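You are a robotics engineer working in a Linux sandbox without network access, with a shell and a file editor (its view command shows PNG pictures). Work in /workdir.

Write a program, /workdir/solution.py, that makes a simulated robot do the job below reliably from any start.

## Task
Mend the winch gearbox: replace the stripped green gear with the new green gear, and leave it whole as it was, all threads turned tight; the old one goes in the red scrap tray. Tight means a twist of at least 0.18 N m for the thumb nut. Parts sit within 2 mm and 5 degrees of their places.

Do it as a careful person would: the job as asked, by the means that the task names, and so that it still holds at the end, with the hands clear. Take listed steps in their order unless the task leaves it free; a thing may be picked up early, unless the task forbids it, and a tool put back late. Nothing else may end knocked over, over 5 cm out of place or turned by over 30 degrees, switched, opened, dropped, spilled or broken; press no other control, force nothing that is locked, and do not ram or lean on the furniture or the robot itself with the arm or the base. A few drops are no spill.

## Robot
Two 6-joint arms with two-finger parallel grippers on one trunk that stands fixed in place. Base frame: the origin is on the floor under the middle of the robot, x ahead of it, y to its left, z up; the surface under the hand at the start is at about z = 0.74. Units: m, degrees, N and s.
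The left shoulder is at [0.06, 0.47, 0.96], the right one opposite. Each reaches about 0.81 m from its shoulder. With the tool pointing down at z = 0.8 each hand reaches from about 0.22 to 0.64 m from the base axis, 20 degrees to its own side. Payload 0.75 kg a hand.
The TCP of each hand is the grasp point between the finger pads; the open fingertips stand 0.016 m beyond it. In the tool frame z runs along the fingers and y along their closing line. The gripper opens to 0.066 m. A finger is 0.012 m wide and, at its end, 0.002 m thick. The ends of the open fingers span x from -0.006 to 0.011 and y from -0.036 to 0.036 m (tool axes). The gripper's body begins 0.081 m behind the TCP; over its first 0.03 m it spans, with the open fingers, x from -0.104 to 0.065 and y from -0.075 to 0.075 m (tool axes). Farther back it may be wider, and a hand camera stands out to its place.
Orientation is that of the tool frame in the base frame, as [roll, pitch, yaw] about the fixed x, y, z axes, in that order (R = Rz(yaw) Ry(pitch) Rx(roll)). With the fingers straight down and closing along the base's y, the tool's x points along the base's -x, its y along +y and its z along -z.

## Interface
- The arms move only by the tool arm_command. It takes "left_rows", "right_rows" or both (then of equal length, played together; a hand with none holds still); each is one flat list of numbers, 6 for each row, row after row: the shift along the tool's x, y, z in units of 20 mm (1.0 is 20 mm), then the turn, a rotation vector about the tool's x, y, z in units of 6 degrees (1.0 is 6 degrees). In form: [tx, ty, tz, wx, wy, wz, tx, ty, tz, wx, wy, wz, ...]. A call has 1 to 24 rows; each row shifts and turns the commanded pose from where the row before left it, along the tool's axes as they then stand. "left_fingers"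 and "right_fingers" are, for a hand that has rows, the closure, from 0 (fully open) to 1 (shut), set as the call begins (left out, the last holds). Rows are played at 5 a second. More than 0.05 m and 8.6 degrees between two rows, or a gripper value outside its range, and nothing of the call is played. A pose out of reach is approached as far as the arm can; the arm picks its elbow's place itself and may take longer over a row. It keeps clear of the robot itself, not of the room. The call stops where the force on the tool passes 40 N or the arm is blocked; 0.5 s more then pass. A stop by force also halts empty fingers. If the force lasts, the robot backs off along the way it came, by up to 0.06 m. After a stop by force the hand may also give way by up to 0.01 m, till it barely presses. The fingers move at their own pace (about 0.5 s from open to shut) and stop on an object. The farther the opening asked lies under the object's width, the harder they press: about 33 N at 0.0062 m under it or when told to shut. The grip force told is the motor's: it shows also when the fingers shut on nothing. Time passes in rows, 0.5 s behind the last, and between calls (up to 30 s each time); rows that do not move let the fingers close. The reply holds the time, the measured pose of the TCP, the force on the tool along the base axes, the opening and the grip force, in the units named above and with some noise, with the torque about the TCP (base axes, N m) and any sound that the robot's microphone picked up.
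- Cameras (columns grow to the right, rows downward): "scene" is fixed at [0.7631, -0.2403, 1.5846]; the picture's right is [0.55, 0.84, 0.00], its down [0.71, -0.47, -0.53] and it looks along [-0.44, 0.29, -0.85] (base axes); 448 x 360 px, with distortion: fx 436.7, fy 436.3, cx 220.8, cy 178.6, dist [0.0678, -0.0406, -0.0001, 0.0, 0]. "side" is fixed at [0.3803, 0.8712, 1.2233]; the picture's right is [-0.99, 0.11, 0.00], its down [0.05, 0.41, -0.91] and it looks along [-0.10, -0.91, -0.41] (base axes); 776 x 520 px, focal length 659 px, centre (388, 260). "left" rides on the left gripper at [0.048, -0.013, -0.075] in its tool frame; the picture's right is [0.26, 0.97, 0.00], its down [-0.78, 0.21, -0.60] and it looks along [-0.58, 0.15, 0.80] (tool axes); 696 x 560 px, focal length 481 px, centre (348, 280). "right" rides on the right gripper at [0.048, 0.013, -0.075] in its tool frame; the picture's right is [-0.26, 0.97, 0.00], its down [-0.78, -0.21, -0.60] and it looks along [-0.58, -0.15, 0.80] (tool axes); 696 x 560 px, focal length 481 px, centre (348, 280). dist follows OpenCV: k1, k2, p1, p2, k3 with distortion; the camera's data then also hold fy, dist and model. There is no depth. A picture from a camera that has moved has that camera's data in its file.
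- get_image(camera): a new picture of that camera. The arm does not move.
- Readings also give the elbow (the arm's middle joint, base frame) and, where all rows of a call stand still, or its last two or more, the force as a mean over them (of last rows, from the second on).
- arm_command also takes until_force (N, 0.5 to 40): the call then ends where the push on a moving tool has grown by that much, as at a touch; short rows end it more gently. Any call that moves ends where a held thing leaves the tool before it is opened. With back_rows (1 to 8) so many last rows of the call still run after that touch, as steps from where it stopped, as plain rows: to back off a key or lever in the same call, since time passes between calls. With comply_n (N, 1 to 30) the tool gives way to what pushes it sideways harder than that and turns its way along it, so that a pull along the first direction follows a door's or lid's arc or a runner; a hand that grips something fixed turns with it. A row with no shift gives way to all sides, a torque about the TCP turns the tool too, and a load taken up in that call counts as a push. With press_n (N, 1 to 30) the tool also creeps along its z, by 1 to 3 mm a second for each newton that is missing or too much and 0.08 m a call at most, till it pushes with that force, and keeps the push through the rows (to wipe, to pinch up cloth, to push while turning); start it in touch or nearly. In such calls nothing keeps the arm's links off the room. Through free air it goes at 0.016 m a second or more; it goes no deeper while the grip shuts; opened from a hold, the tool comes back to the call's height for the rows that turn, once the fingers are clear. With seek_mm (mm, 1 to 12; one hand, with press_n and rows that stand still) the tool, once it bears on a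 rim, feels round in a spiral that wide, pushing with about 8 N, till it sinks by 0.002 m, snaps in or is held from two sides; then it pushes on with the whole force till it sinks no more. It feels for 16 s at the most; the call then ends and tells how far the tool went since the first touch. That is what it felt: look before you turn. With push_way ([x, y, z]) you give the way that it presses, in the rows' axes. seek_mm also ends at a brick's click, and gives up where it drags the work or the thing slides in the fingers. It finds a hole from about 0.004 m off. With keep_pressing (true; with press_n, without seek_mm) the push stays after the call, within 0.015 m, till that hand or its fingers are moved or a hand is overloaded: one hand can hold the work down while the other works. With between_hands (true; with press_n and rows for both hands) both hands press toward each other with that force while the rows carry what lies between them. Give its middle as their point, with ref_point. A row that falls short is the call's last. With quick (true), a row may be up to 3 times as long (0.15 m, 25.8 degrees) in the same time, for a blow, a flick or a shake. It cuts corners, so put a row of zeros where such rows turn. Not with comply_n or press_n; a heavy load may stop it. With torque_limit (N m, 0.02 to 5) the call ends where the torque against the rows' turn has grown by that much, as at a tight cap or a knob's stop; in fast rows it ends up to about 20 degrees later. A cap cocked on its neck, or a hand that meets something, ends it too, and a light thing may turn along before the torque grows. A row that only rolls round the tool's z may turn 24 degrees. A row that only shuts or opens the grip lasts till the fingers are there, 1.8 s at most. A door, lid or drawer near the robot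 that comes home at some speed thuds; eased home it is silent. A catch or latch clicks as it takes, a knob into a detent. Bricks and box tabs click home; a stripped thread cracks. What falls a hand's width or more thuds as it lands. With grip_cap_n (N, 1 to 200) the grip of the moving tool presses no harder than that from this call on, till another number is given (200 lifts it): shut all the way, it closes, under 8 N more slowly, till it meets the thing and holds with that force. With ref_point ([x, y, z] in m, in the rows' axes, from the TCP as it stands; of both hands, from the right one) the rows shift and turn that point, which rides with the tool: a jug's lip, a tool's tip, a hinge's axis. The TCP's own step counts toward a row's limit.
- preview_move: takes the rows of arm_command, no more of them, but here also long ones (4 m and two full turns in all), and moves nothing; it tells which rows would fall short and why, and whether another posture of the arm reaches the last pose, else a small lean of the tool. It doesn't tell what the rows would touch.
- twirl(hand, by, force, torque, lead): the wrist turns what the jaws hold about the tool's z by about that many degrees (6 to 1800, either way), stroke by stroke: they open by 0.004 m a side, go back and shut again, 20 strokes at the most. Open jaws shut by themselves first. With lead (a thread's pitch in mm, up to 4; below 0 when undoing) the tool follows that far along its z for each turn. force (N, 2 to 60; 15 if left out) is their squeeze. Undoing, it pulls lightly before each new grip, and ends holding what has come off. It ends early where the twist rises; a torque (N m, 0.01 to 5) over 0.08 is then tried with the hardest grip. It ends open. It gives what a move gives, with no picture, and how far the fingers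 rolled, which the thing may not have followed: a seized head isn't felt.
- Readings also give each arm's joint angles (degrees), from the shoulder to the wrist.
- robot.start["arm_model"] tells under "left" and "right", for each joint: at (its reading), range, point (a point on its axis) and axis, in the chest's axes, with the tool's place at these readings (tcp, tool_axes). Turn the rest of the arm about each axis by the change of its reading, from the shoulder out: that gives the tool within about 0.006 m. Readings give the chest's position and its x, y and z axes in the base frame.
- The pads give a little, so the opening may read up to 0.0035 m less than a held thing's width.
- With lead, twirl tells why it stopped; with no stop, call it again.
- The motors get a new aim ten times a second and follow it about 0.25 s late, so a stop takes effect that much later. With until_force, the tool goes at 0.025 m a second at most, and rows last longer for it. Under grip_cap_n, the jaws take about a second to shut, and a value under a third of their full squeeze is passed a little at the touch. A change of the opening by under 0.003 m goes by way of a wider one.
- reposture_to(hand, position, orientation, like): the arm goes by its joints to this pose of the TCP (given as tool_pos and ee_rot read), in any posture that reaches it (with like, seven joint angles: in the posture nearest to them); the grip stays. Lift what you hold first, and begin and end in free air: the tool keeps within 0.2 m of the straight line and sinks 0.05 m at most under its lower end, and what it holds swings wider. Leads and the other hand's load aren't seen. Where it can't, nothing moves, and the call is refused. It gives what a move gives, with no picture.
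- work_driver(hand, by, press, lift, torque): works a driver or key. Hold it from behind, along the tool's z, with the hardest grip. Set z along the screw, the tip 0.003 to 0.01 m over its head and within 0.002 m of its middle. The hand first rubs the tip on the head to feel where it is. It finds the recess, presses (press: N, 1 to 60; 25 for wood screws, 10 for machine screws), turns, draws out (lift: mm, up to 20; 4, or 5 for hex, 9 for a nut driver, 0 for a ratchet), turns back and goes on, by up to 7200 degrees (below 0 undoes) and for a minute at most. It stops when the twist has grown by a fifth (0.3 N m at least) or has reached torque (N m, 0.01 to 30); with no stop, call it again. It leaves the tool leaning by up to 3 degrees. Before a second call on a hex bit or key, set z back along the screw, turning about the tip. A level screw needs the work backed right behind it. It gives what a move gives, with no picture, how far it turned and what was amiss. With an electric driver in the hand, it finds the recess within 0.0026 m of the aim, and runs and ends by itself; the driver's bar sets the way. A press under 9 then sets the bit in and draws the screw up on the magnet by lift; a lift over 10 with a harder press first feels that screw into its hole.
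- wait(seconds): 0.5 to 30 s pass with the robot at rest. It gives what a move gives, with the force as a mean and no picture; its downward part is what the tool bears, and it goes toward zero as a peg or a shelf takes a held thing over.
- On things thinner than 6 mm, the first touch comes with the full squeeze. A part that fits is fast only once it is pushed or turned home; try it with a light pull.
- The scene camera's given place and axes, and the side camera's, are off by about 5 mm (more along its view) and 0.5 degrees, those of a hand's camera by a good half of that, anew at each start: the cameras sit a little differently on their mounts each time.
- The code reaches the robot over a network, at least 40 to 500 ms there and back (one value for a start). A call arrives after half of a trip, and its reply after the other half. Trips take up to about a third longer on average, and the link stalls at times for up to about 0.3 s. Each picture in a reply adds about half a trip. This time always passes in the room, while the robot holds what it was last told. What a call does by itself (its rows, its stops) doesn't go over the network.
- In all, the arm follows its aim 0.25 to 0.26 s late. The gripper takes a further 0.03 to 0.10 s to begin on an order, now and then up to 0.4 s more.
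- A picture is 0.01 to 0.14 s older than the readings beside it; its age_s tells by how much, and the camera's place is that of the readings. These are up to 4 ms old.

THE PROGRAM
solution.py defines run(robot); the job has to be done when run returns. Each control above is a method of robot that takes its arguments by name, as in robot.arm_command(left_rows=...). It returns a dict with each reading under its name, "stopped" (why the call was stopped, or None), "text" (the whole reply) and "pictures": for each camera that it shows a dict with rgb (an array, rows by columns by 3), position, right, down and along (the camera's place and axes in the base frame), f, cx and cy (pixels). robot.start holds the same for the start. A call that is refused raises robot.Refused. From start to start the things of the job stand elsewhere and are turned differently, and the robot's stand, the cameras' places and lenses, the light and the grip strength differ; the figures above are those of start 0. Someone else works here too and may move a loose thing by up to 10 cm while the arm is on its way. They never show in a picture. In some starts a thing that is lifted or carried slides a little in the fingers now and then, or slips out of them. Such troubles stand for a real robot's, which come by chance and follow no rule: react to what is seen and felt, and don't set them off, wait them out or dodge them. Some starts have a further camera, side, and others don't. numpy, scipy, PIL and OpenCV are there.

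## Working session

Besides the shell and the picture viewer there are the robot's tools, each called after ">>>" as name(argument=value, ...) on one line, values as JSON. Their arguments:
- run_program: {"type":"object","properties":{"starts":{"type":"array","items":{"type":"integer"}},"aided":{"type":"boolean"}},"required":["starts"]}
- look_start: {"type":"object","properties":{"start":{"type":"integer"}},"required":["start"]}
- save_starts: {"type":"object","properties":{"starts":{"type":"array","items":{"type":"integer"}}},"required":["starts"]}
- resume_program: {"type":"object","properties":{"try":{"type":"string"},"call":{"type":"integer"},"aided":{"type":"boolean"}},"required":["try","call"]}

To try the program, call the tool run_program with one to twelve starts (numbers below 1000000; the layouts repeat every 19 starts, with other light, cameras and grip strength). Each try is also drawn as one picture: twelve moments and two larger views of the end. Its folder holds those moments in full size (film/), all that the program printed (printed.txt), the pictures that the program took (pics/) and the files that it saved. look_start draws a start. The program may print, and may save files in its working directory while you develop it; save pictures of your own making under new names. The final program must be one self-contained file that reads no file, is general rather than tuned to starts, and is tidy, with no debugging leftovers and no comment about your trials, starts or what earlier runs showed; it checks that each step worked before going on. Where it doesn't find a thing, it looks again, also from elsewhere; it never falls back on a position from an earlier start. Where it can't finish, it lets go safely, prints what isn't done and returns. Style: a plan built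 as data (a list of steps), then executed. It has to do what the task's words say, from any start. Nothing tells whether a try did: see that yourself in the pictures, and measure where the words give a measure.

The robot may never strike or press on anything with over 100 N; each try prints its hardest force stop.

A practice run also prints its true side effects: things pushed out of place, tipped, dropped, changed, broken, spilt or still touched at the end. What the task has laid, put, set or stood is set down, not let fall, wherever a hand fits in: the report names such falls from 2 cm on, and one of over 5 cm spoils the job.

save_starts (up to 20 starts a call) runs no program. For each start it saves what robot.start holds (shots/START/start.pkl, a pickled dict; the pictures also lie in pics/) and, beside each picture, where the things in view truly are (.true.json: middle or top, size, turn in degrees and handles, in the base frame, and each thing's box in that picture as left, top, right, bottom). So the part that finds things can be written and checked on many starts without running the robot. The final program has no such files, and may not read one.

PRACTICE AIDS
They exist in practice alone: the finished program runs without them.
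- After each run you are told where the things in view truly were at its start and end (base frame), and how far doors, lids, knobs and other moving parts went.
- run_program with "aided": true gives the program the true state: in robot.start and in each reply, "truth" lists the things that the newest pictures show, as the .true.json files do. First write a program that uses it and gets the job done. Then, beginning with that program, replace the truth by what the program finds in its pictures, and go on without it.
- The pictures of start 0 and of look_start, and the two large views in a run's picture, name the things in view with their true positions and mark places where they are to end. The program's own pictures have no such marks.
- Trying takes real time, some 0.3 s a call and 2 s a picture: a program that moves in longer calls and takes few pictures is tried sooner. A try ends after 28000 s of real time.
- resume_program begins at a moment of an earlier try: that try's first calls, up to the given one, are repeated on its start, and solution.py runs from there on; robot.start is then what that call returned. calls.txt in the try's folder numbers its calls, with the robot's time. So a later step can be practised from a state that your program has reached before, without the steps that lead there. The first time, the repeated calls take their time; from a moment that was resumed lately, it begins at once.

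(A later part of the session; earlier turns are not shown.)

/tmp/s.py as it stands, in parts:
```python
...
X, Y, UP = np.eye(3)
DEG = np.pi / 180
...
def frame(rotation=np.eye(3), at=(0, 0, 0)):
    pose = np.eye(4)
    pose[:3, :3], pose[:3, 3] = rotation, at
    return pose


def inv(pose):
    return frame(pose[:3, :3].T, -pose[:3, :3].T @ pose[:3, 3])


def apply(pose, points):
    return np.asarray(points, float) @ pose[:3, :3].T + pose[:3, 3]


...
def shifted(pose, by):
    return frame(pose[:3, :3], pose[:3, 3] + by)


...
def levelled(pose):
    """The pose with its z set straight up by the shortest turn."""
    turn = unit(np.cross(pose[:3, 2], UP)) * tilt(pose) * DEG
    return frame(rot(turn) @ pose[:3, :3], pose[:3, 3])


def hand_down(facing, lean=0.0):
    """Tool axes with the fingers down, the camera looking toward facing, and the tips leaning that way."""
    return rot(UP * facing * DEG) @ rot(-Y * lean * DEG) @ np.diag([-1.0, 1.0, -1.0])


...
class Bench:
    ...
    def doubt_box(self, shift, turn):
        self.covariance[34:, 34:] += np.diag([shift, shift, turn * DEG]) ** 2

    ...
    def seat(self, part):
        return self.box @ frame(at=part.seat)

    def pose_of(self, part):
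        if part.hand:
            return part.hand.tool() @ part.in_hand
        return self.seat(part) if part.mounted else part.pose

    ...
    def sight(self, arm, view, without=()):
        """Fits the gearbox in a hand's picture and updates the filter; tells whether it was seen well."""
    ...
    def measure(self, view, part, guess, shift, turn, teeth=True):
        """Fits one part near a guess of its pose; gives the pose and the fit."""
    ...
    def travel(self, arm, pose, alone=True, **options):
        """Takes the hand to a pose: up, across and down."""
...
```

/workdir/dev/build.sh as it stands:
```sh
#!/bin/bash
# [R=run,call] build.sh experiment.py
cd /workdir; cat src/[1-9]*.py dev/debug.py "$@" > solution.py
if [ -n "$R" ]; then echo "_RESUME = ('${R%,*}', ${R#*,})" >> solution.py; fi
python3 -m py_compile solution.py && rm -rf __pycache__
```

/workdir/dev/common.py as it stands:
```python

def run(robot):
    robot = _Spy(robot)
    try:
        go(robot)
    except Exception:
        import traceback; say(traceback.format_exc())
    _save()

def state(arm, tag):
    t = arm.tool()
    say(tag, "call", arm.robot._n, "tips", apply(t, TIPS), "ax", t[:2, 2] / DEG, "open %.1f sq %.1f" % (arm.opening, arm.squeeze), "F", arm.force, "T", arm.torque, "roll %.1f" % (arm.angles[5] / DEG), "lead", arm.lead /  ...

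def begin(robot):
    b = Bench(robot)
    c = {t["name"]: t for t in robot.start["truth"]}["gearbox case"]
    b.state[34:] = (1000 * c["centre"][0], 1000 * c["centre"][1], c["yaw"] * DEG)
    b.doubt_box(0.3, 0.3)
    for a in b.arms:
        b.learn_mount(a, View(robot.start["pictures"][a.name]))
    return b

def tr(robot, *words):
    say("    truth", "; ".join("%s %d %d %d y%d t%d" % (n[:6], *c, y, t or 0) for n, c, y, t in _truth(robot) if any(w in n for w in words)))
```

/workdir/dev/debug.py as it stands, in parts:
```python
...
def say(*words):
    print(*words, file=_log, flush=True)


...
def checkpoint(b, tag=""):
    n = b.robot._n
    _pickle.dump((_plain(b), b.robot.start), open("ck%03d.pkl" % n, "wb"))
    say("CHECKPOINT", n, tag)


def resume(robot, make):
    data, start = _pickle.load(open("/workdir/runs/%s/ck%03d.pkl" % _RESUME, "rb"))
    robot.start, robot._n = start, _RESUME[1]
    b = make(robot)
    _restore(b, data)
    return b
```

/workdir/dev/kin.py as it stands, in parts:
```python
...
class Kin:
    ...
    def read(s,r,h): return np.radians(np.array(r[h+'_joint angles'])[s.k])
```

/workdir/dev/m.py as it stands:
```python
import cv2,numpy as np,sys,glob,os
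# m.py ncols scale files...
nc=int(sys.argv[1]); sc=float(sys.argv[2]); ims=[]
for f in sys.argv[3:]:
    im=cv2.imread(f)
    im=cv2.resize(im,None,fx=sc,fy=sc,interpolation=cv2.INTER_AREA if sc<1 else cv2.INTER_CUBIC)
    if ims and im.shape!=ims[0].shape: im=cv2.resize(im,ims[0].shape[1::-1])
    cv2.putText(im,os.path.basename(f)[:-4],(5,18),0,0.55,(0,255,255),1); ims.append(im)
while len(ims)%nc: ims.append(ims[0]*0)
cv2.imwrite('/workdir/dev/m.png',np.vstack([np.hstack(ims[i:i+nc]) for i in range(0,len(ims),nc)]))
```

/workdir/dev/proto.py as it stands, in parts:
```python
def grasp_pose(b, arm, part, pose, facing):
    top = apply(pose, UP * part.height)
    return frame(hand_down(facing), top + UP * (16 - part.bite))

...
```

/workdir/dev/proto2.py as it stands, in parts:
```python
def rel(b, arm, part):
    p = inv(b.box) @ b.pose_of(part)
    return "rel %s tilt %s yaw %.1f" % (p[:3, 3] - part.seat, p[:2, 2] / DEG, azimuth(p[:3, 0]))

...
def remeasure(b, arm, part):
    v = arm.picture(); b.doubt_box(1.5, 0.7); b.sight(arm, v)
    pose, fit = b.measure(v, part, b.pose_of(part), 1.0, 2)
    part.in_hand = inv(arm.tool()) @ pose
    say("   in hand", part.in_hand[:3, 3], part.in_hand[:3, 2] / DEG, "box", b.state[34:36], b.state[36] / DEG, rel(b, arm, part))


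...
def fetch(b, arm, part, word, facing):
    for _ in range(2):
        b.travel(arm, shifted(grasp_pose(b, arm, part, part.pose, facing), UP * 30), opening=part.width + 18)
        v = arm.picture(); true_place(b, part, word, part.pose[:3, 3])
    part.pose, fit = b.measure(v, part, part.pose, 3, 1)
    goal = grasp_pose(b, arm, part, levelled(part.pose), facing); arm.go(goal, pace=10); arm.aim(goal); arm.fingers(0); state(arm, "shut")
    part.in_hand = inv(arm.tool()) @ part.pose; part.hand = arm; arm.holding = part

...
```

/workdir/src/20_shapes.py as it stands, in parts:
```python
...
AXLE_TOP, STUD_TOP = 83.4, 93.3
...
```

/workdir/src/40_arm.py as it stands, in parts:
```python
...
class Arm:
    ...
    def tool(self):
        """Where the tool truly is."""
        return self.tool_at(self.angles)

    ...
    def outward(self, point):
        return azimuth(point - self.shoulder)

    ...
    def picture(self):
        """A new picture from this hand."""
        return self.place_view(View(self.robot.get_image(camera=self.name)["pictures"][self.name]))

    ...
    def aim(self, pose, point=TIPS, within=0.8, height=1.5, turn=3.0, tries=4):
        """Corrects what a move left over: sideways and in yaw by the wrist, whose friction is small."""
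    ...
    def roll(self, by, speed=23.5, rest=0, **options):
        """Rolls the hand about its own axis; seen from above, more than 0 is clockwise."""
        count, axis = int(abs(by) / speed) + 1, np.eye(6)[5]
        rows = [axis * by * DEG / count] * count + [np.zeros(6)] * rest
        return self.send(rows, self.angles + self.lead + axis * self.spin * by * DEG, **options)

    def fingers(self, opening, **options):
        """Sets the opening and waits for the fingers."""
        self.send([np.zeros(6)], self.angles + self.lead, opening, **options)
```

```bash
cd /workdir; cat runs/017_start0/log.txt | grep -v "^  call.*it sank" | grep -v "^n0" | sed 's/box \[.*\] -1[0-9.]* //' | cut -c1-200
```

```text
== trial (0, 0) 0
   in hand [ 2.44 -0.03 18.08] [  1.17   0.47 -57.28] rel [-3.29  0.27 35.32] tilt [0.58 1.21] yaw -0.4
came rel [-1.3   0.91 16.  ] tilt [0.14 0.27] yaw 0.3
aimed 1 rel [ 0.27  0.49 21.74] tilt [-0.16  0.57] yaw -0.0
touch call 249 tips [436.99  40.41 835.58] ax [0.54 0.88] open 19.2 sq 33.4 F [ 4.7 -4.6  8.9] T [ 0.28  0.28 -0.03] roll -63.0 lead [ 0.16  0.57  1.32  0.15 -0.75 -0.06]
rel [ 0.66  1.93 15.54] tilt [-0.16  0.31] yaw -0.1
   pressed 4.8 s ['the left tool went since the first touch: [-0.001, 0.0027, -0.0121]']
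sought rel [-1.22 -0.14  3.43] tilt [-0.07  0.53] yaw -0.2
   in hand [ 2.43 -0.02 18.1 ] [  0.85   0.61 -57.29] rel [-0.84 -0.2   3.39] tilt [0.25 0.67] yaw -0.0
relieved rel [-1.33 -0.62  1.32] tilt [0.68 0.44] yaw -0.0
aimed rel [-0.58 -1.07  4.6 ] tilt [0.56 0.63] yaw -0.1
sunk call 257 tips [435.56  43.59 820.22] ax [0.7  1.38] open 19.2 sq 32.8 F [-2.9  2.2  6.6] T [ 0.11  0.21 -0.02] roll -63.0 lead [ 0.15  0.72  0.58  0.19 -0.38  0.17]
sunk rel [-1.41 -0.67  0.19] tilt [0.69 0.5 ] yaw -0.1
   in hand [ 2.46 -0.09 17.95] [  1.29   1.02 -57.27] rel [-1.44 -0.74  0.34] tilt [0.25 0.9 ] yaw -0.0
    truth gearbo 436 46 786 y-113 t0; bridge 436 46 822 y-113 t0
== trial (0, 0) 0
   in hand [ 2.45 -0.13 17.97] [  1.12   1.36 -57.27] rel [-0.35 -3.01 35.16] tilt [0.73 1.59] yaw 0.3
came rel [-1.28 -1.26 14.15] tilt [0.48 0.2 ] yaw -0.3
aimed 3 rel [-0.35 -0.34 16.78] tilt [0.23 0.  ] yaw 0.1
touch call 265 tips [435.2   43.64 830.48] ax [1.76 0.92] open 19.2 sq 33.4 F [-2.2  2.2  3.5] T [0.11 0.17 0.  ] roll -62.9 lead [-0.03  0.46  0.28  0.05 -0.14 -0.01]
rel [-1.45 -0.62 10.57] tilt [0.41 0.09] yaw -0.1
sunk rel [-1.51 -0.33  0.67] tilt [ 0.34 -0.1 ] yaw -0.1
   in hand [ 2.41 -0.1  17.92] [  1.06   1.3  -57.27] rel [-1.3  -0.42  1.01] tilt [ 0.4  -0.16] yaw -0.2
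    truth gearbo 436 46 786 y-113 t0; bridge 436 46 822 y-113 t2
== trial (0, 0) 0
   in hand [ 2.41 -0.13 17.89] [  1.17   1.47 -57.27] rel [-0.47 -2.33 34.97] tilt [0.53 1.11] yaw 0.2
came rel [ 0.01 -1.32 19.22] tilt [0.07 0.24] yaw -0.3
aimed 4 rel [ 0.28 -1.04 18.59] tilt [0.   0.09] yaw 0.1
touch call 275 tips [435.29  43.8  831.93] ax [2.15 0.44] open 19.2 sq 33.0 F [ 1.5 -2.2  3.7] T [ 0.35  0.17 -0.03] roll -62.6 lead [-0.1   0.72 -0.08  0.12  0.3  -0.14]
rel [-0.01 -0.54 12.08] tilt [ 0.06 -0.35] yaw 0.4
sunk rel [ 0.02 -0.12  0.65] tilt [ 0.06 -0.38] yaw 0.2
   in hand [ 2.42 -0.12 17.95] [  0.93   1.33 -57.27] rel [-0.78 -0.55  0.6 ] tilt [ 0.3  -0.52] yaw 0.1
    truth gearbo 436 46 786 y-113 t0; bridge 436 46 822 y-113 t2
== trial (0, 0) 0
   in hand [ 2.44 -0.12 17.89] [  0.91   1.3  -57.27] rel [-0.66 -2.87 36.34] tilt [0.63 0.95] yaw 0.3
came rel [-0.35 -1.35 21.6 ] tilt [0.05 0.19] yaw -0.2
aimed 4 rel [-0.64 -1.24 16.43] tilt [-0.16  0.1 ] yaw 0.2
touch call 285 tips [435.3   44.   831.79] ax [ 1.53 -0.17] open 19.2 sq 33.4 F [ 1.6 -1.9  1.8] T [0.04 0.13 0.04] roll -63.3 lead [ 0.11  0.6   0.01 -0.12  0.22  0.14]
rel [-0.47 -0.53 11.91] tilt [-0.49 -0.17] yaw 0.1
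sunk rel [-0.34 -0.39  0.7 ] tilt [-0.28 -0.03] yaw 0.1
   in hand [ 2.49 -0.12 17.91] [  0.33   1.38 -57.28] rel [-0.27 -0.59  0.67] tilt [0.3  0.05] yaw 0.1
    truth gearbo 436 46 786 y-113 t0; bridge 435 46 822 y-113 t1
== trial (0, 0) 0
   in hand [ 2.49 -0.15 17.89] [  0.3    1.63 -57.27] rel [-0.74 -1.93 36.76] tilt [0.39 1.05] yaw -0.2
came rel [-1.29 -0.72 21.7 ] tilt [0.23 0.15] yaw 0.2
aimed 3 rel [-0.34  0.42 18.91] tilt [-0.04 -0.2 ] yaw 0.0
touch call 294 tips [435.13  43.63 831.33] ax [ 1.77 -0.62] open 19.2 sq 32.6 F [-2.1  2.4  2.9] T [ 0.27  0.17 -0.07] roll -63.3 lead [-0.03  0.71 -0.18 -0.04 -0.01  0.13]
rel [-0.26 -0.46 11.45] tilt [-0.19 -0.24] yaw 0.1
sunk rel [-0.21  0.29  0.8 ] tilt [-0.27 -0.42] yaw 0.1
   in hand [ 2.53 -0.18 17.86] [ -0.18   1.79 -57.27] rel [-0.16 -0.1   0.89] tilt [ 0.21 -0.26] yaw 0.1
    truth gearbo 436 46 786 y-113 t0; bridge 436 46 822 y-112 t2
== trial (0, 0) 0
   in hand [ 2.57 -0.22 17.84] [ -0.34   2.18 -57.25] rel [-1.72 -1.19 38.13] tilt [0.43 1.04] yaw -0.1
came rel [ 0.44  1.03 21.24] tilt [ 0.09 -0.25] yaw 0.2
aimed 4 rel [-0.85 -0.64 17.01] tilt [0.36 0.03] yaw -0.1
touch call 304 tips [435.31  44.01 829.44] ax [ 2.3 -1.1] open 19.2 sq 33.0 F [ 4.9 -5.8  3. ] T [0.19 0.23 0.06] roll -63.4 lead [ 0.1   0.65 -0.38 -0.04  0.56 -0.35]
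rel [-0.77 -0.63  9.59] tilt [ 0.22 -0.37] yaw 0.0
sunk rel [-0.43 -0.12  0.8 ] tilt [ 0.07 -0.65] yaw -0.1
   in hand [ 2.58 -0.25 17.84] [ -0.55   2.5  -57.24] rel [-0.26 -0.3   1.  ] tilt [ 0.28 -0.34] yaw -0.0
    truth gearbo 436 46 786 y-113 t0; bridge 436 46 822 y-113 t3
== trial (0, 0) -1.3
   in hand [ 2.63 -0.27 17.78] [ -0.58   2.62 -57.23] rel [-0.62 -1.01 38.59] tilt [0.22 0.74] yaw -1.1
came rel [ 0.95  0.4  20.12] tilt [-0.05 -0.35] yaw -1.6
aimed 1 rel [ 0.32 -0.31 19.61] tilt [ 0.09 -0.18] yaw -1.2
touch call 311 tips [435.45  42.93 832.48] ax [ 2.36 -1.54] open 19.2 sq 32.9 F [ 1.3 -1.6  3.4] T [0.19 0.25 0.06] roll -64.0 lead [ 0.12  0.43  0.64 -0.1  -0.59 -0.59]
rel [-0.03 -0.07 12.67] tilt [ 0.1  -0.15] yaw -0.4
sunk rel [0.09 0.07 0.83] tilt [ 0.   -0.28] yaw -0.3
   in hand [ 2.65 -0.28 17.74] [ -0.88   2.61 -57.23] rel [ 0.28 -0.09  1.11] tilt [ 0.31 -0.29] yaw -0.3
    truth gearbo 436 46 786 y-113 t0; bridge 436 45 822 y-113 t3
== trial (0, 1) 1.3
   in hand [ 2.58 -0.16 17.92] [ -0.85   1.82 -57.26] rel [-0.97  0.46 38.83] tilt [ 0.16 -0.38] yaw 1.4
came rel [-0.53  1.37 21.08] tilt [-0.2  -0.25] yaw 1.3
aimed 2 rel [-0.5   1.24 20.45] tilt [-0.2  -0.26] yaw 1.3
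touch call 319 tips [436.88  42.74 833.41] ax [ 1.54 -2.04] open 19.2 sq 33.2 F [-3.2  3.3  3.4] T [ 0.13  0.24 -0.03] roll -63.2 lead [ 0.07  0.71  0.26 -0.14 -0.24  0.02]
rel [-0.32  1.37 13.42] tilt [-0.46 -0.38] yaw 1.2
sunk rel [-0.08  2.1   8.14] tilt [-0.59 -0.62] yaw 1.2
   in hand [ 2.38 -0.24 17.53] [  2.38   2.24 -57.2 ] rel [0.1  1.8  8.76] tilt [-3.82 -0.25] yaw 1.0
relieved rel [-0.6  -2.18  9.81] tilt [-3.61  0.63] yaw -0.6
aimed rel [-0.15 -0.16 10.81] tilt [-3.91  0.15] yaw -0.0
sunk call 325 tips [435.83  42.77 822.01] ax [ 1.65 -2.3 ] open 19.2 sq 33.0 F [-0.2 -1.2  4.3] T [ 0.44  0.11 -0.01] roll -64.3 lead [ 0.03  0.83  0.43  0.1  -0.49 -0.17]
sunk rel [0.23 0.16 2.41] tilt [-3.85 -0.17] yaw -0.1
   in hand [ 2.62 -0.2  17.63] [ -0.96   2.02 -57.25] rel [0.37 0.31 2.15] tilt [-0.51 -0.4 ] yaw 0.0
relieved rel [-0.3  -0.01  8.38] tilt [-0.47  0.18] yaw -0.2
aimed rel [0.57 0.24 9.45] tilt [-0.76  0.09] yaw 0.1
sunk call 332 tips [435.97  42.33 823.54] ax [ 1.27 -2.21] open 19.2 sq 33.2 F [-2.2  2.5  9.3] T [ 0.35  0.32 -0.03] roll -64.4 lead [-0.07  0.87  0.98  0.07 -1.09  0.05]
sunk rel [0.71 0.59 3.83] tilt [-0.58 -0.02] yaw 0.0
   in hand [ 2.7  -0.22 17.56] [ -1.39   2.03 -57.24] rel [0.42 0.36 3.86] tilt [-0.15 -0.  ] yaw 0.1
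relieved rel [-0.1  -0.07  7.36] tilt [0.   0.28] yaw 0.2
aimed rel [0.05 0.26 7.77] tilt [0.  0.2] yaw 0.1
sunk call 336 tips [435.86  42.96 820.38] ax [ 1.03 -2.19] open 19.2 sq 33.0 F [-7.   7.1  4.3] T [0.3  0.08 0.02] roll -64.5 lead [ 0.02  0.79  0.3  -0.15 -0.45 -0.09]
sunk rel [-0.09  0.01  0.73] tilt [-0.23  0.23] yaw 0.1
   in hand [ 2.7  -0.15 17.62] [ -1.8    1.66 -57.24] rel [0.13 0.31 0.71] tilt [ 0.18 -0.13] yaw -0.0
    truth gearbo 436 46 786 y-113 t0; bridge 436 46 822 y-113 t2
== trial (0, 0) -1.8
   in hand [ 2.72 -0.15 17.64] [ -1.85   1.62 -57.24] rel [-0.67 -1.04 40.71] tilt [0.13 0.21] yaw -1.7
came rel [ 0.24  0.92 23.44] tilt [-0.24 -0.44] yaw -2.1
aimed 4 rel [-0.46  0.14 19.34] tilt [-0.25 -0.25] yaw -1.7
touch call 345 tips [435.6   42.43 835.23] ax [ 0.98 -3.03] open 19.2 sq 32.9 F [ 6.4 -6.4  8.8] T [0.45 0.1  0.02] roll -66.6 lead [-0.01  0.92  0.47 -0.04 -0.34  0.03]
rel [ 0.47  0.39 15.47] tilt [-0.52 -0.52] yaw -1.7
   pressed 4.8 s ['the left tool went since the first touch: [0.0018, -0.0008, -0.0071]']
sought rel [0.56 2.48 8.43] tilt [-0.86 -0.63] yaw -1.6
   in hand [ 3.15 -0.07 17.71] [ -6.84   0.97 -56.88] rel [-0.08  2.37  8.28] tilt [ 4.13 -1.41] yaw -1.2
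relieved rel [ 0.65  2.22 21.97] tilt [ 4.39 -0.7 ] yaw -0.7
aimed rel [ 0.07  1.9  14.78] tilt [ 4.2  -0.76] yaw -0.1
sunk call 353 tips [439.98  40.08 833.93] ax [ 1.38 -3.74] open 19.2 sq 34.0 F [ 1.3 -1.3 18.6] T [ 0.41  0.41 -0.24] roll -66.5 lead [ 0.05  1.92  1.26  0.26 -1.14  1.06]
sunk rel [ 0.31  5.24 14.07] tilt [ 3.96 -1.92] yaw -0.9
   in hand [ 2.99 -0.14 17.27] [ -3.46   1.45 -57.17] rel [ 0.76  5.07 14.55] tilt [ 0.58 -1.37] yaw -2.4
relieved rel [ 1.46  1.5  21.46] tilt [ 0.55 -0.2 ] yaw 0.0
aimed rel [-0.49 -0.39 21.25] tilt [1.   0.22] yaw 0.0
sunk call 360 tips [435.98  42.11 822.95] ax [ 0.37 -3.2 ] open 19.2 sq 32.7 F [ 0.7 -0.6  5.8] T [ 0.21  0.26 -0.01] roll -64.6 lead [ 0.03  0.91  0.57 -0.16 -0.48  0.2 ]
sunk rel [0.42 0.46 3.53] tilt [ 0.64 -0.1 ] yaw -0.4
   in hand [ 2.92 -0.07 17.28] [ -3.08   1.41 -57.2 ] rel [0.56 0.54 3.47] tilt [ 0.27 -0.14] yaw -0.0
relieved rel [-0.02  0.07  6.36] tilt [0.48 0.09] yaw -0.1
aimed rel [-0.02  0.07  6.36] tilt [0.48 0.09] yaw -0.1
sunk call 363 tips [435.83  42.63 819.63] ax [ 0.54 -3.31] open 19.2 sq 32.7 F [ 7.1 -7.7  7.8] T [ 0.39  0.2  -0.11] roll -64.5 lead [-0.06  1.01 -0.15  0.02  0.25  0.11]
sunk rel [0.15 0.2  0.2 ] tilt [ 0.23 -0.33] yaw 0.1
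   in hand [ 2.96 -0.17 17.15] [ -3.1    2.06 -57.17] rel [-0.01  0.15  0.43] tilt [0.23 0.33] yaw 0.3
    truth gearbo 436 46 786 y-113 t0; bridge 436 46 822 y-112 t1
== trial (0, 0) 0
   in hand [ 2.91 -0.09 17.29] [ -3.08   1.51 -57.19] rel [-1.55 -0.36 40.61] tilt [ 0.13 -0.06] yaw -0.3
came rel [ 0.8  -0.7  22.26] tilt [-0.05 -0.14] yaw -0.0
aimed 1 rel [-0.21 -0.56 18.31] tilt [ 0.15 -0.36] yaw -0.0
touch call 369 tips [435.03  43.3  831.  ] ax [ 0.89 -3.69] open 19.2 sq 33.2 F [ 4.  -4.5  3.3] T [ 0.22  0.27 -0.05] roll -64.8 lead [ 0.08  0.76 -0.26 -0.1   0.36  0.07]
rel [-0.37 -0.53 11.55] tilt [ 0.02 -0.73] yaw 0.0
sunk rel [-0.41 -0.29  0.88] tilt [ 0.02 -0.87] yaw -0.0
   in hand [ 2.97 -0.17 17.08] [ -3.21   2.15 -57.17] rel [-0.38 -0.46  1.32] tilt [ 0.14 -0.23] yaw 0.0
    truth gearbo 436 46 786 y-113 t0; bridge 435 46 823 y-113 t1
    truth gearbo 436 46 786 y-113 t0; orange 443 63 795 y-111 t0; blue d 415 -5 804 y-99 t0; bridge 436 46 822 y-113 t0; thumb  370 198 746 y96 t0; thumb  518 -89 747 y84 t0; stripp 431 28 800 y-113 t
CHECKPOINT 374 bar on
```

```bash
cd /workdir && cat > dev/x8.py <<'EOF'

def sink(b, arm, part, by, pace=2.5, target=None):
    now = b.pose_of(part)
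    goal = now.copy() if target is None else target.copy()
    goal[2, 3] = now[2, 3] - by
    arm.go(goal @ inv(part.in_hand), pace=pace)

def nut_hover(b, arm, nut, height, facing, off=(0, 0)):
    at = apply(b.box, nut.seat * (1, 1, 0) + (*off, height))
    want = levelled(frame(hand_down(facing)) @ nut.in_hand); want[:3, 3] = at
    return want @ inv(nut.in_hand)

def go(robot):
    b = resume(robot, Bench); P = b.parts; L, R = b.arms; yaw = b.state[36] / DEG
    nut = P["drum-end nut"]; arm = R
    height = lambda: (b.pose_of(nut) - b.seat(nut))[2, 3]
    fetch(b, arm, nut, "nut", 40)
    facing = arm.outward(b.seat(nut)[:3, 3])
    b.travel(arm, nut_hover(b, arm, nut, STUD_TOP + 30, facing + 155)); remeasure(b, arm, nut); checkpoint(b, "nut above")
    goal = nut_hover(b, arm, nut, STUD_TOP + 4, facing + 155); arm.go(goal, pace=5)
    arm.aim(goal, nut.in_hand[:3, 3], within=0.6, height=2.8); say("aimed", rel(b, arm, nut))
    sink(b, arm, nut, height() - 7.3 + 5); state(arm, "touch"); say(rel(b, arm, nut)); remeasure(b, arm, nut); tr(robot, "nut", "case")
    for k in range(6):
        arm.roll(52); state(arm, "turned"); say(rel(b, arm, nut))
    remeasure(b, arm, nut); tr(robot, "nut", "case"); checkpoint(b, "first stroke")
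    arm.go(shifted(arm.tool(), UP * 6), pace=2); state(arm, "pulled"); say(rel(b, arm, nut)); remeasure(b, arm, nut); tr(robot, "nut", "case")
EOF
R=017_start0,374 dev/build.sh dev/common.py dev/proto.py dev/proto2.py dev/x8.py
```

```text
(no output)
```

>>> resume_program(try="017_start0", call=374, aided=true)

```text
start 0: the program ran to its end; ended at 738 s after 11 calls; force stops 0; side effects: winch nut b is still touched; picture: runs/018_start0/film.png
truly, at the start (base frame, m): gearbox case middle [0.437, 0.046, 0.786], turned -113.0 degrees; orange gear middle [0.444, 0.063, 0.795], turned -113.0 degrees; green gear middle [0.413, 0.346, 0.764], turned -134.0 degrees; blue drum gear middle [0.416, -0.004, 0.804], turned -113.0 degrees; bridge bar middle [0.437, 0.046, 0.822], turned -113.0 degrees; thumb nut middle [0.475, 0.138, 0.832], turned -113.0 degrees; thumb nut middle [0.398, -0.046, 0.832], turned -113.0 degrees; stripped green gear middle [0.432, 0.028, 0.8], turned -113.0 degrees; winch scrap top [0.438, -0.162, 0.744], turned -102.0 degrees; red scrap tray middle [0.438, -0.162, 0.755], turned -102.0 degrees; peg board middle [0.446, 0.295, 0.752], turned -75.0 degrees; model wheel middle [0.644, -0.05, 0.755], turned -58.0 degrees; nine-hole beam middle [0.61, -0.21, 0.745], turned -28.0 degrees; wheels tray middle [0.67, -0.05, 0.76], turned -90.0 degrees; thirty-six-tooth gear middle [0.63, 0.111, 0.747], turned -78.0 degrees; twenty-four-tooth gear middle [0.63, 0.17, 0.747], turned -50.0 degrees
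truly, at the end (base frame, m): gearbox case middle [0.436, 0.046, 0.786], turned -113.0 degrees; orange gear middle [0.443, 0.063, 0.795], turned -111.0 degrees; green gear middle [0.413, 0.347, 0.763], turned -134.0 degrees; blue drum gear middle [0.415, -0.005, 0.804], turned -99.0 degrees; bridge bar middle [0.436, 0.046, 0.822], turned -113.0 degrees; thumb nut middle [0.37, 0.198, 0.746], turned 96.0 degrees; thumb nut middle [0.516, -0.088, 0.747], turned 85.0 degrees; stripped green gear middle [0.431, 0.028, 0.8], turned -113.0 degrees; winch scrap top [0.438, -0.162, 0.744], turned -102.0 degrees; red scrap tray middle [0.438, -0.162, 0.755], turned -102.0 degrees; model wheel middle [0.644, -0.05, 0.755], turned -58.0 degrees; wheels tray middle [0.67, -0.05, 0.76], turned -90.0 degrees; nine-hole beam middle [0.61, -0.21, 0.745], turned -28.0 degrees; model wheel middle [0.696, -0.11, 0.755], turned -62.0 degrees; model wheel middle [0.696, 0.01, 0.755], turned -52.0 degrees; thirty-six-tooth gear middle [0.63, 0.111, 0.747], turned -78.0 degrees
```

```bash
cd /workdir; cat runs/018_start0/log.txt | sed 's/box \[.*\] -1[0-9.]* //' | cut -c1-200; python3 dev/m.py 3 0.8 runs/018_start0/n*nut*.jpg
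```

```text
n001_measure_drum-end_nut score 0.51 n 89 [ 0.03 -0.26  0.38] [-0.27  0.07 -0.  ]
shut call 385 tips [521.59 -83.88 752.53] ax [0.17 0.85] open 26.4 sq 32.9 F [-11.2  -9.5  -0.6] T [ 0.15 -0.18 -0.02] roll 2.4 lead [ 0.15 -0.22  1.1  -0.35 -0.21  0.04]
Traceback (most recent call last):
  File "solution.py", line 1070, in run
    go(robot)
    ~~^^^^^^^
  File "solution.py", line 1197, in go
    b.travel(arm, nut_hover(b, arm, nut, STUD_TOP + 30, facing + 155)); remeasure(b, arm, nut); checkpoint(b, "nut above")
    ~~~~~~~~^^^^^^^^^^^^^^^^^^^^^^^^^^^^^^^^^^^^^^^^^^^^^^^^^^^^^^^^^^
  File "solution.py", line 931, in travel
    arm.go(*way, pose, **options)
    ~~~~~~^^^^^^^^^^^^^^^^^^^^^^^
  File "solution.py", line 781, in go
    if not self.follow(self.path_to(poses, pace or (22 if self.holding else 36)), rest, **options):
                       ~~~~~~~~~~~~^^^^^^^^^^^^^^^^^^^^^^^^^^^^^^^^^^^^^^^^^^^^^
  File "solution.py", line 767, in path_to
    raise Trouble(f"the {self.name} hand cannot reach {np.round(pose[:3, 3])}")
<run_path>.Trouble: the right hand cannot reach [522. -84. 880.]
```

View /workdir/dev/m.png

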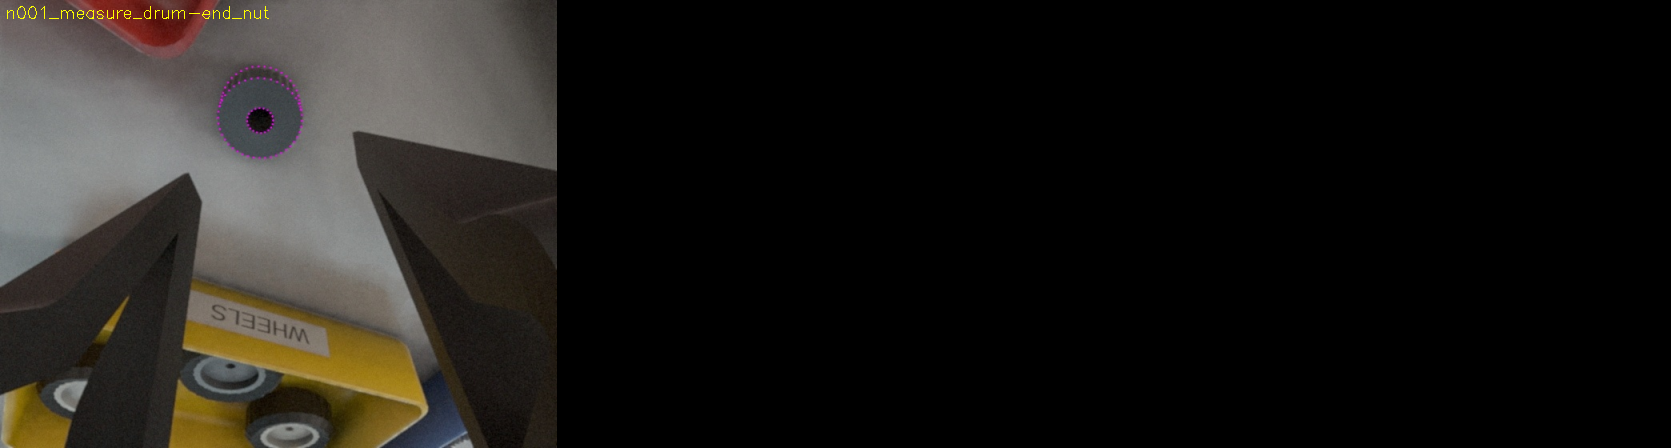

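```bash
cd /workdir && sed -i 's/nut = P\["drum-end nut"\]; arm = R/nut = P["motor-end nut"]; arm = L/; s/fetch(b, arm, nut, "nut", 40)/fetch(b, arm, nut, "nut", -40)/' dev/x8.py && R=017_start0,374 dev/build.sh dev/common.py dev/proto.py dev/proto2.py dev/x8.py
```

```text
(no output)
```

>>> resume_program(try="017_start0", call=374, aided=true)

```text
start 0: the program ran to its end; ended at 756 s after 25 calls; force stops 0; side effects: winch nut a is still touched; picture: runs/019_start0/film.png
truly, at the start (base frame, m): gearbox case middle [0.437, 0.046, 0.786], turned -113.0 degrees; orange gear middle [0.444, 0.063, 0.795], turned -113.0 degrees; green gear middle [0.413, 0.346, 0.764], turned -134.0 degrees; blue drum gear middle [0.416, -0.004, 0.804], turned -113.0 degrees; bridge bar middle [0.437, 0.046, 0.822], turned -113.0 degrees; thumb nut middle [0.475, 0.138, 0.832], turned -113.0 degrees; thumb nut middle [0.398, -0.046, 0.832], turned -113.0 degrees; stripped green gear middle [0.432, 0.028, 0.8], turned -113.0 degrees; winch scrap top [0.438, -0.162, 0.744], turned -102.0 degrees; red scrap tray middle [0.438, -0.162, 0.755], turned -102.0 degrees; peg board middle [0.446, 0.295, 0.752], turned -75.0 degrees; model wheel middle [0.644, -0.05, 0.755], turned -58.0 degrees; nine-hole beam middle [0.61, -0.21, 0.745], turned -28.0 degrees; wheels tray middle [0.67, -0.05, 0.76], turned -90.0 degrees; thirty-six-tooth gear middle [0.63, 0.111, 0.747], turned -78.0 degrees; twenty-four-tooth gear middle [0.63, 0.17, 0.747], turned -50.0 degrees
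truly, at the end (base frame, m): gearbox case middle [0.435, 0.046, 0.787], turned -112.0 degrees; orange gear middle [0.442, 0.063, 0.797], turned -113.0 degrees; green gear middle [0.413, 0.347, 0.763], turned -134.0 degrees; blue drum gear middle [0.414, -0.005, 0.805], turned -100.0 degrees; bridge bar middle [0.435, 0.046, 0.823], turned -112.0 degrees; thumb nut middle [0.473, 0.138, 0.84], turned -60.0 degrees; thumb nut middle [0.518, -0.089, 0.747], turned 84.0 degrees; stripped green gear middle [0.43, 0.028, 0.801], turned -112.0 degrees; winch scrap top [0.438, -0.162, 0.744], turned -102.0 degrees; peg board middle [0.448, 0.294, 0.752], turned -75.0 degrees; thirty-six-tooth gear middle [0.63, 0.111, 0.747], turned -78.0 degrees; twenty-four-tooth gear middle [0.63, 0.17, 0.747], turned -50.0 degrees; forty-tooth gear middle [0.63, 0.229, 0.747], turned -126.0 degrees; gears tray middle [0.66, 0.17, 0.76], turned -90.0 degrees; forty-tooth gear middle [0.69, 0.17, 0.747], turned -95.0 degrees; twenty-tooth gear middle [0.69, 0.229, 0.747], turned -111.0 degrees
```

```bash
cd /workdir; cat runs/019_start0/log.txt | sed 's/box \[.*\] -1[0-9.]* //' | cut -c1-200; python3 dev/m.py 3 0.8 runs/019_start0/n*nut*.jpg
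```

```text
n001_measure_motor-end_nut score 0.55 n 89 [1.03 0.34 0.99] [ 0.04  0.29 -0.  ]
shut call 381 tips [371.13 197.82 745.05] ax [ 0.78 -0.05] open 26.4 sq 33.2 F [ 3.  -1.8  5.1] T [0.14 0.25 0.  ] roll 2.5 lead [-0.06  0.46  0.24 -0.22 -0.01 -0.16]
n002_sight score 0.61 n 198 [ 0.23 -0.47  0.19] [ 0.32  0.11 -0.21]
n003_measure_motor-end_nut score 0.33 n 67 [ 0.51  0.45 -0.32] [-0.13 -0.2   0.  ]
   in hand [-0.57 -0.33 20.38] [ -1.09   0.74 -57.28] rel [ 0.78 -0.23 38.19] tilt [-0.31 -0.3 ] yaw -0.6
CHECKPOINT 384 nut above
aimed rel [ 0.44 -0.4  11.29] tilt [-0.25 -0.08] yaw -0.4
touch call 389 tips [474.71 137.64 837.6 ] ax [-0.72  0.12] open 26.4 sq 32.9 F [ 5.3 -3.7 13.2] T [ 0.27  0.31 -0.02] roll 155.2 lead [-0.02  1.41  0.15 -0.05 -0.07 -0.02]
rel [ 0.17 -0.1   7.22] tilt [-0.31 -0.6 ] yaw -0.4
n004_sight score 0.55 n 210 [ 0.15 -0.13  0.25] [ 0.21 -0.01 -0.05]
n005_measure_motor-end_nut score 0.41 n 67 [-0.18 -0.69 -0.09] [ 0.39 -0.64  0.01]
   in hand [-0.03  0.07 20.47] [ -1.03   1.48 -57.27] rel [0.8  0.16 7.16] tilt [ 0.3  -1.03] yaw -0.4
    truth gearbo 435 46 786 y-112 t0; thumb  474 138 839 y-108 t0; thumb  518 -89 747 y84 t0
turned call 391 tips [474.71 137.5  837.47] ax [-0.72  0.1 ] open 26.4 sq 32.6 F [-11.5   8.8   9.2] T [-0.1  -0.24  0.05] roll 103.8 lead [-0.02  1.53  0.22 -0.08 -0.05 -0.46]
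rel [0.88 0.21 7.  ] tilt [-1.26 -0.74] yaw -51.8
turned call 392 tips [474.62 137.61 837.16] ax [-0.8   0.18] open 26.4 sq 33.2 F [-7.1  6.5  9.1] T [ 0.02 -0.04  0.05] roll 51.6 lead [-0.01  1.52  0.4  -0.05 -0.21 -0.27]
rel [0.76 0.14 6.7 ] tilt [-1.95  0.77] yaw -104.0
turned call 393 tips [474.7  137.61 836.83] ax [-0.73  0.25] open 26.4 sq 33.0 F [ 3.7 -2.2 11.1] T [0.33 0.2  0.  ] roll -0.2 lead [-0.05  1.54  0.49  0.1  -0.19 -0.36]
rel [0.75 0.27 6.36] tilt [-1.19  2.17] yaw -155.9
turned call 394 tips [474.74 137.56 836.62] ax [-0.73  0.22] open 26.4 sq 32.9 F [-8.9  7.   6.9] T [ 0.1  -0.03  0.05] roll -52.2 lead [-0.04  1.56  0.45  0.11 -0.11 -0.34]
rel [0.83 0.36 6.15] tilt [0.32 2.52] yaw 152.1
turned call 395 tips [474.79 137.58 836.37] ax [-0.78  0.22] open 26.4 sq 33.1 F [ 4.1 -4.1 13.3] T [0.34 0.29 0.02] roll -104.1 lead [-0.03  1.63  0.57  0.1  -0.11 -0.36]
rel [0.86 0.35 5.9 ] tilt [1.54 1.57] yaw 100.2
turned call 396 tips [474.94 137.53 836.31] ax [-0.68  0.21] open 26.4 sq 33.3 F [ 4.5 -3.1 11.7] T [0.39 0.31 0.01] roll -156.3 lead [-0.04  1.71  0.56  0.12  0.01 -0.15]
rel [0.85 0.46 5.84] tilt [ 1.54 -0.11] yaw 48.0
n006_sight score 0.52 n 437 [0.15 0.48 0.65] [-0.02  0.42  0.11]
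n007_measure_motor-end_nut score 0.41 n 66 [-0.09  0.14  0.3 ] [-0.91 -0.12 -0.01]
   in hand [-0.13  0.05 20.17] [ -1.38   0.64 -57.28] rel [0.51 0.12 6.39] tilt [ 0.73 -0.55] yaw 48.1
    truth gearbo 435 46 786 y-112 t0; thumb  474 138 838 y-60 t0; thumb  518 -89 747 y84 t0
CHECKPOINT 397 first stroke
pulled call 398 tips [474.15 137.   838.39] ax [-1.01  0.31] open 26.4 sq 32.9 F [ -2.8   0.9 -13.5] T [-0.01 -0.4  -0.01] roll -156.5 lead [-0.1  -1.31 -0.72 -0.02  0.52  0.07]
rel [ 1.34 -0.42  8.23] tilt [ 0.7  -0.23] yaw 47.8
n008_sight score 0.51 n 440 [ 1.08  0.12 -0.56] [ 0.08  0.49 -0.04]
n009_measure_motor-end_nut score 0.43 n 65 [0.27 0.05 0.33] [-0.54 -0.93 -0.02]
   in hand [ 0.22 -0.04 19.83] [ -2.42   0.36 -57.24] rel [0.76 0.79 8.1 ] tilt [ 0.58 -1.29] yaw 47.7
    truth gearbo 435 46 787 y-112 t0; thumb  473 138 840 y-60 t0; thumb  518 -89 747 y84 t0
```

View /workdir/dev/m.png

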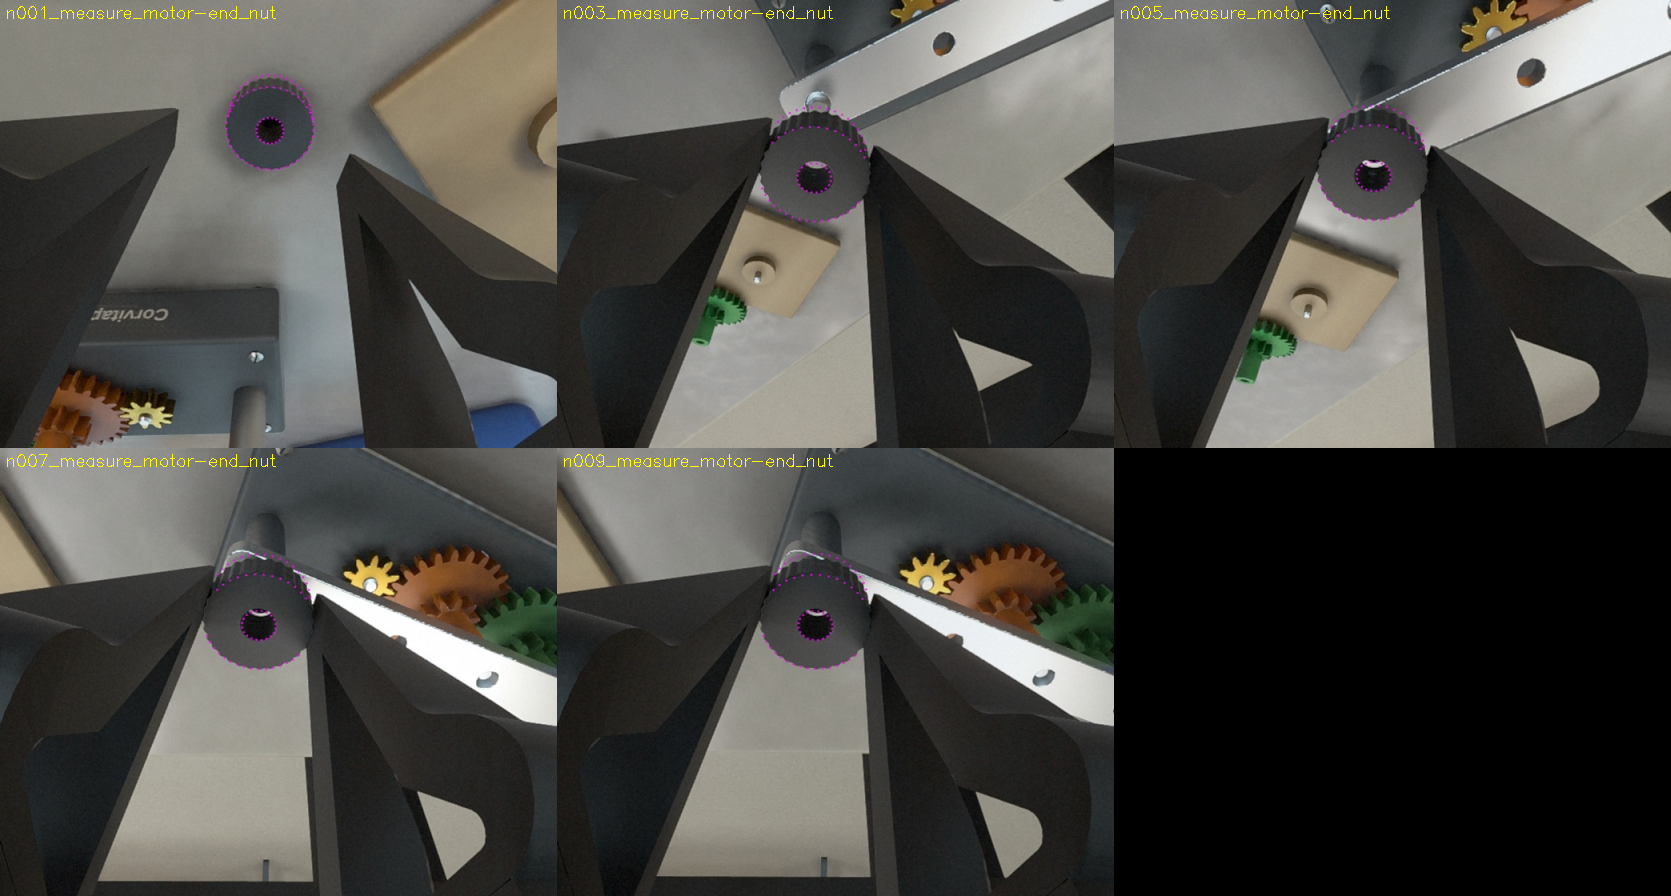

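```bash
cd /workdir && python3 - <<'EOF'
s=open('dev/x8.py').read()
open('dev/proto2.py','a').write(s[:s.index('def go(robot)')])
EOF
cat > dev/x9.py <<'EOF'

def go(robot):
    b = resume(robot, Bench); P = b.parts; L, R = b.arms; yaw = b.state[36] / DEG
    nut = P["motor-end nut"]; arm = L
    nut.hand = arm.holding = None
    def grasp(rise):
        pose = shifted(b.seat(nut), UP * rise)
        return grasp_pose(b, arm, nut, pose, arm.outward(pose[:3, 3]) + 155)
    rise = 6.0
    for k in range(7):
        arm.fingers(38); arm.roll(-310)
        nut.mounted = False; nut.pose = shifted(b.seat(nut), UP * rise)
        v = arm.picture(); b.doubt_box(1, 0.5); b.sight(arm, v); pose, fit = b.measure(v, nut, shifted(b.seat(nut), UP * rise), (0.3, 0.3, 1.5), 0.3)
        say("stroke", k, "rise", rise, "seen", (pose - b.seat(nut))[:3, 3]); tr(robot, "nut", "case")
        arm.aim(grasp(rise), within=1.2, height=2); arm.fingers(0); state(arm, "shut")
        if rise > 1.8:
            arm.roll(310); state(arm, "turned"); rise -= 1.076
            continue
        if k == 4: checkpoint(b, "near seat")
        done = 0
        while done < 310:
            t = -arm.torque[2] if done else 0
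            step = 20 if abs(t) < 0.08 else 3
            arm.roll(step); done += step; rise -= 1.25 * step / 360
            say("  %d roll %.1f Tz %.2f z %.2f open %.1f lead %.2f" % (done, arm.angles[5] / DEG, arm.torque[2], arm.tool()[2, 3], arm.opening, arm.lead[5] / DEG), [l for l in robot.last["text"].split("\n") if "sound" in l or "hear" in l])
            if abs(arm.torque[2]) > 0.08 and done % 15 < 3: arm.picture(); tr(robot, "nut", "case")
            if abs(arm.torque[2]) > 0.08: n = globals()["_N"] = globals().get("_N", 0) + 1
            if globals().get("_N", 0) > 30: return
EOF
R=019_start0,397 dev/build.sh dev/common.py dev/proto.py dev/proto2.py dev/x9.py
```

```text
(no output)
```

>>> resume_program(try="019_start0", call=397, aided=true)

```text
start 0: the program ran to its end; ended at 860 s after 86 calls; force stops 0; side effects: winch nut a is still touched; picture: runs/020_start0/film.png
truly, at the start (base frame, m): gearbox case middle [0.437, 0.046, 0.786], turned -113.0 degrees; orange gear middle [0.444, 0.063, 0.795], turned -113.0 degrees; green gear middle [0.413, 0.346, 0.764], turned -134.0 degrees; blue drum gear middle [0.416, -0.004, 0.804], turned -113.0 degrees; bridge bar middle [0.437, 0.046, 0.822], turned -113.0 degrees; thumb nut middle [0.475, 0.138, 0.832], turned -113.0 degrees; thumb nut middle [0.398, -0.046, 0.832], turned -113.0 degrees; stripped green gear middle [0.432, 0.028, 0.8], turned -113.0 degrees; winch scrap top [0.438, -0.162, 0.744], turned -102.0 degrees; red scrap tray middle [0.438, -0.162, 0.755], turned -102.0 degrees; peg board middle [0.446, 0.295, 0.752], turned -75.0 degrees; model wheel middle [0.644, -0.05, 0.755], turned -58.0 degrees; nine-hole beam middle [0.61, -0.21, 0.745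], turned -28.0 degrees; wheels tray middle [0.67, -0.05, 0.76], turned -90.0 degrees; thirty-six-tooth gear middle [0.63, 0.111, 0.747], turned -78.0 degrees; twenty-four-tooth gear middle [0.63, 0.17, 0.747], turned -50.0 degrees
truly, at the end (base frame, m): gearbox case middle [0.432, 0.049, 0.786], turned -111.0 degrees; orange gear middle [0.439, 0.066, 0.795], turned -111.0 degrees; green gear middle [0.413, 0.347, 0.763], turned -134.0 degrees; blue drum gear middle [0.413, -0.003, 0.804], turned -98.0 degrees; bridge bar middle [0.432, 0.049, 0.822], turned -111.0 degrees; thumb nut middle [0.467, 0.142, 0.832], turned 150.0 degrees; thumb nut middle [0.518, -0.089, 0.747], turned 84.0 degrees; stripped green gear middle [0.428, 0.031, 0.8], turned -110.0 degrees; winch scrap top [0.438, -0.162, 0.744], turned -102.0 degrees; peg board middle [0.448, 0.294, 0.752], turned -75.0 degrees; twenty-four-tooth gear middle [0.63, 0.17, 0.747], turned -50.0 degrees; thirty-six-tooth gear middle [0.63, 0.111, 0.747], turned -78.0 degrees; forty-tooth gear middle [0.63, 0.229, 0.747], turned -126.0 degrees; gears tray middle [0.66, 0.17, 0.76], turned -90.0 degrees; forty-tooth gear middle [0.69, 0.17, 0.747], turned -95.0 degrees; twenty-tooth gear middle [0.69, 0.229, 0.747], turned -111.0 degrees
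```

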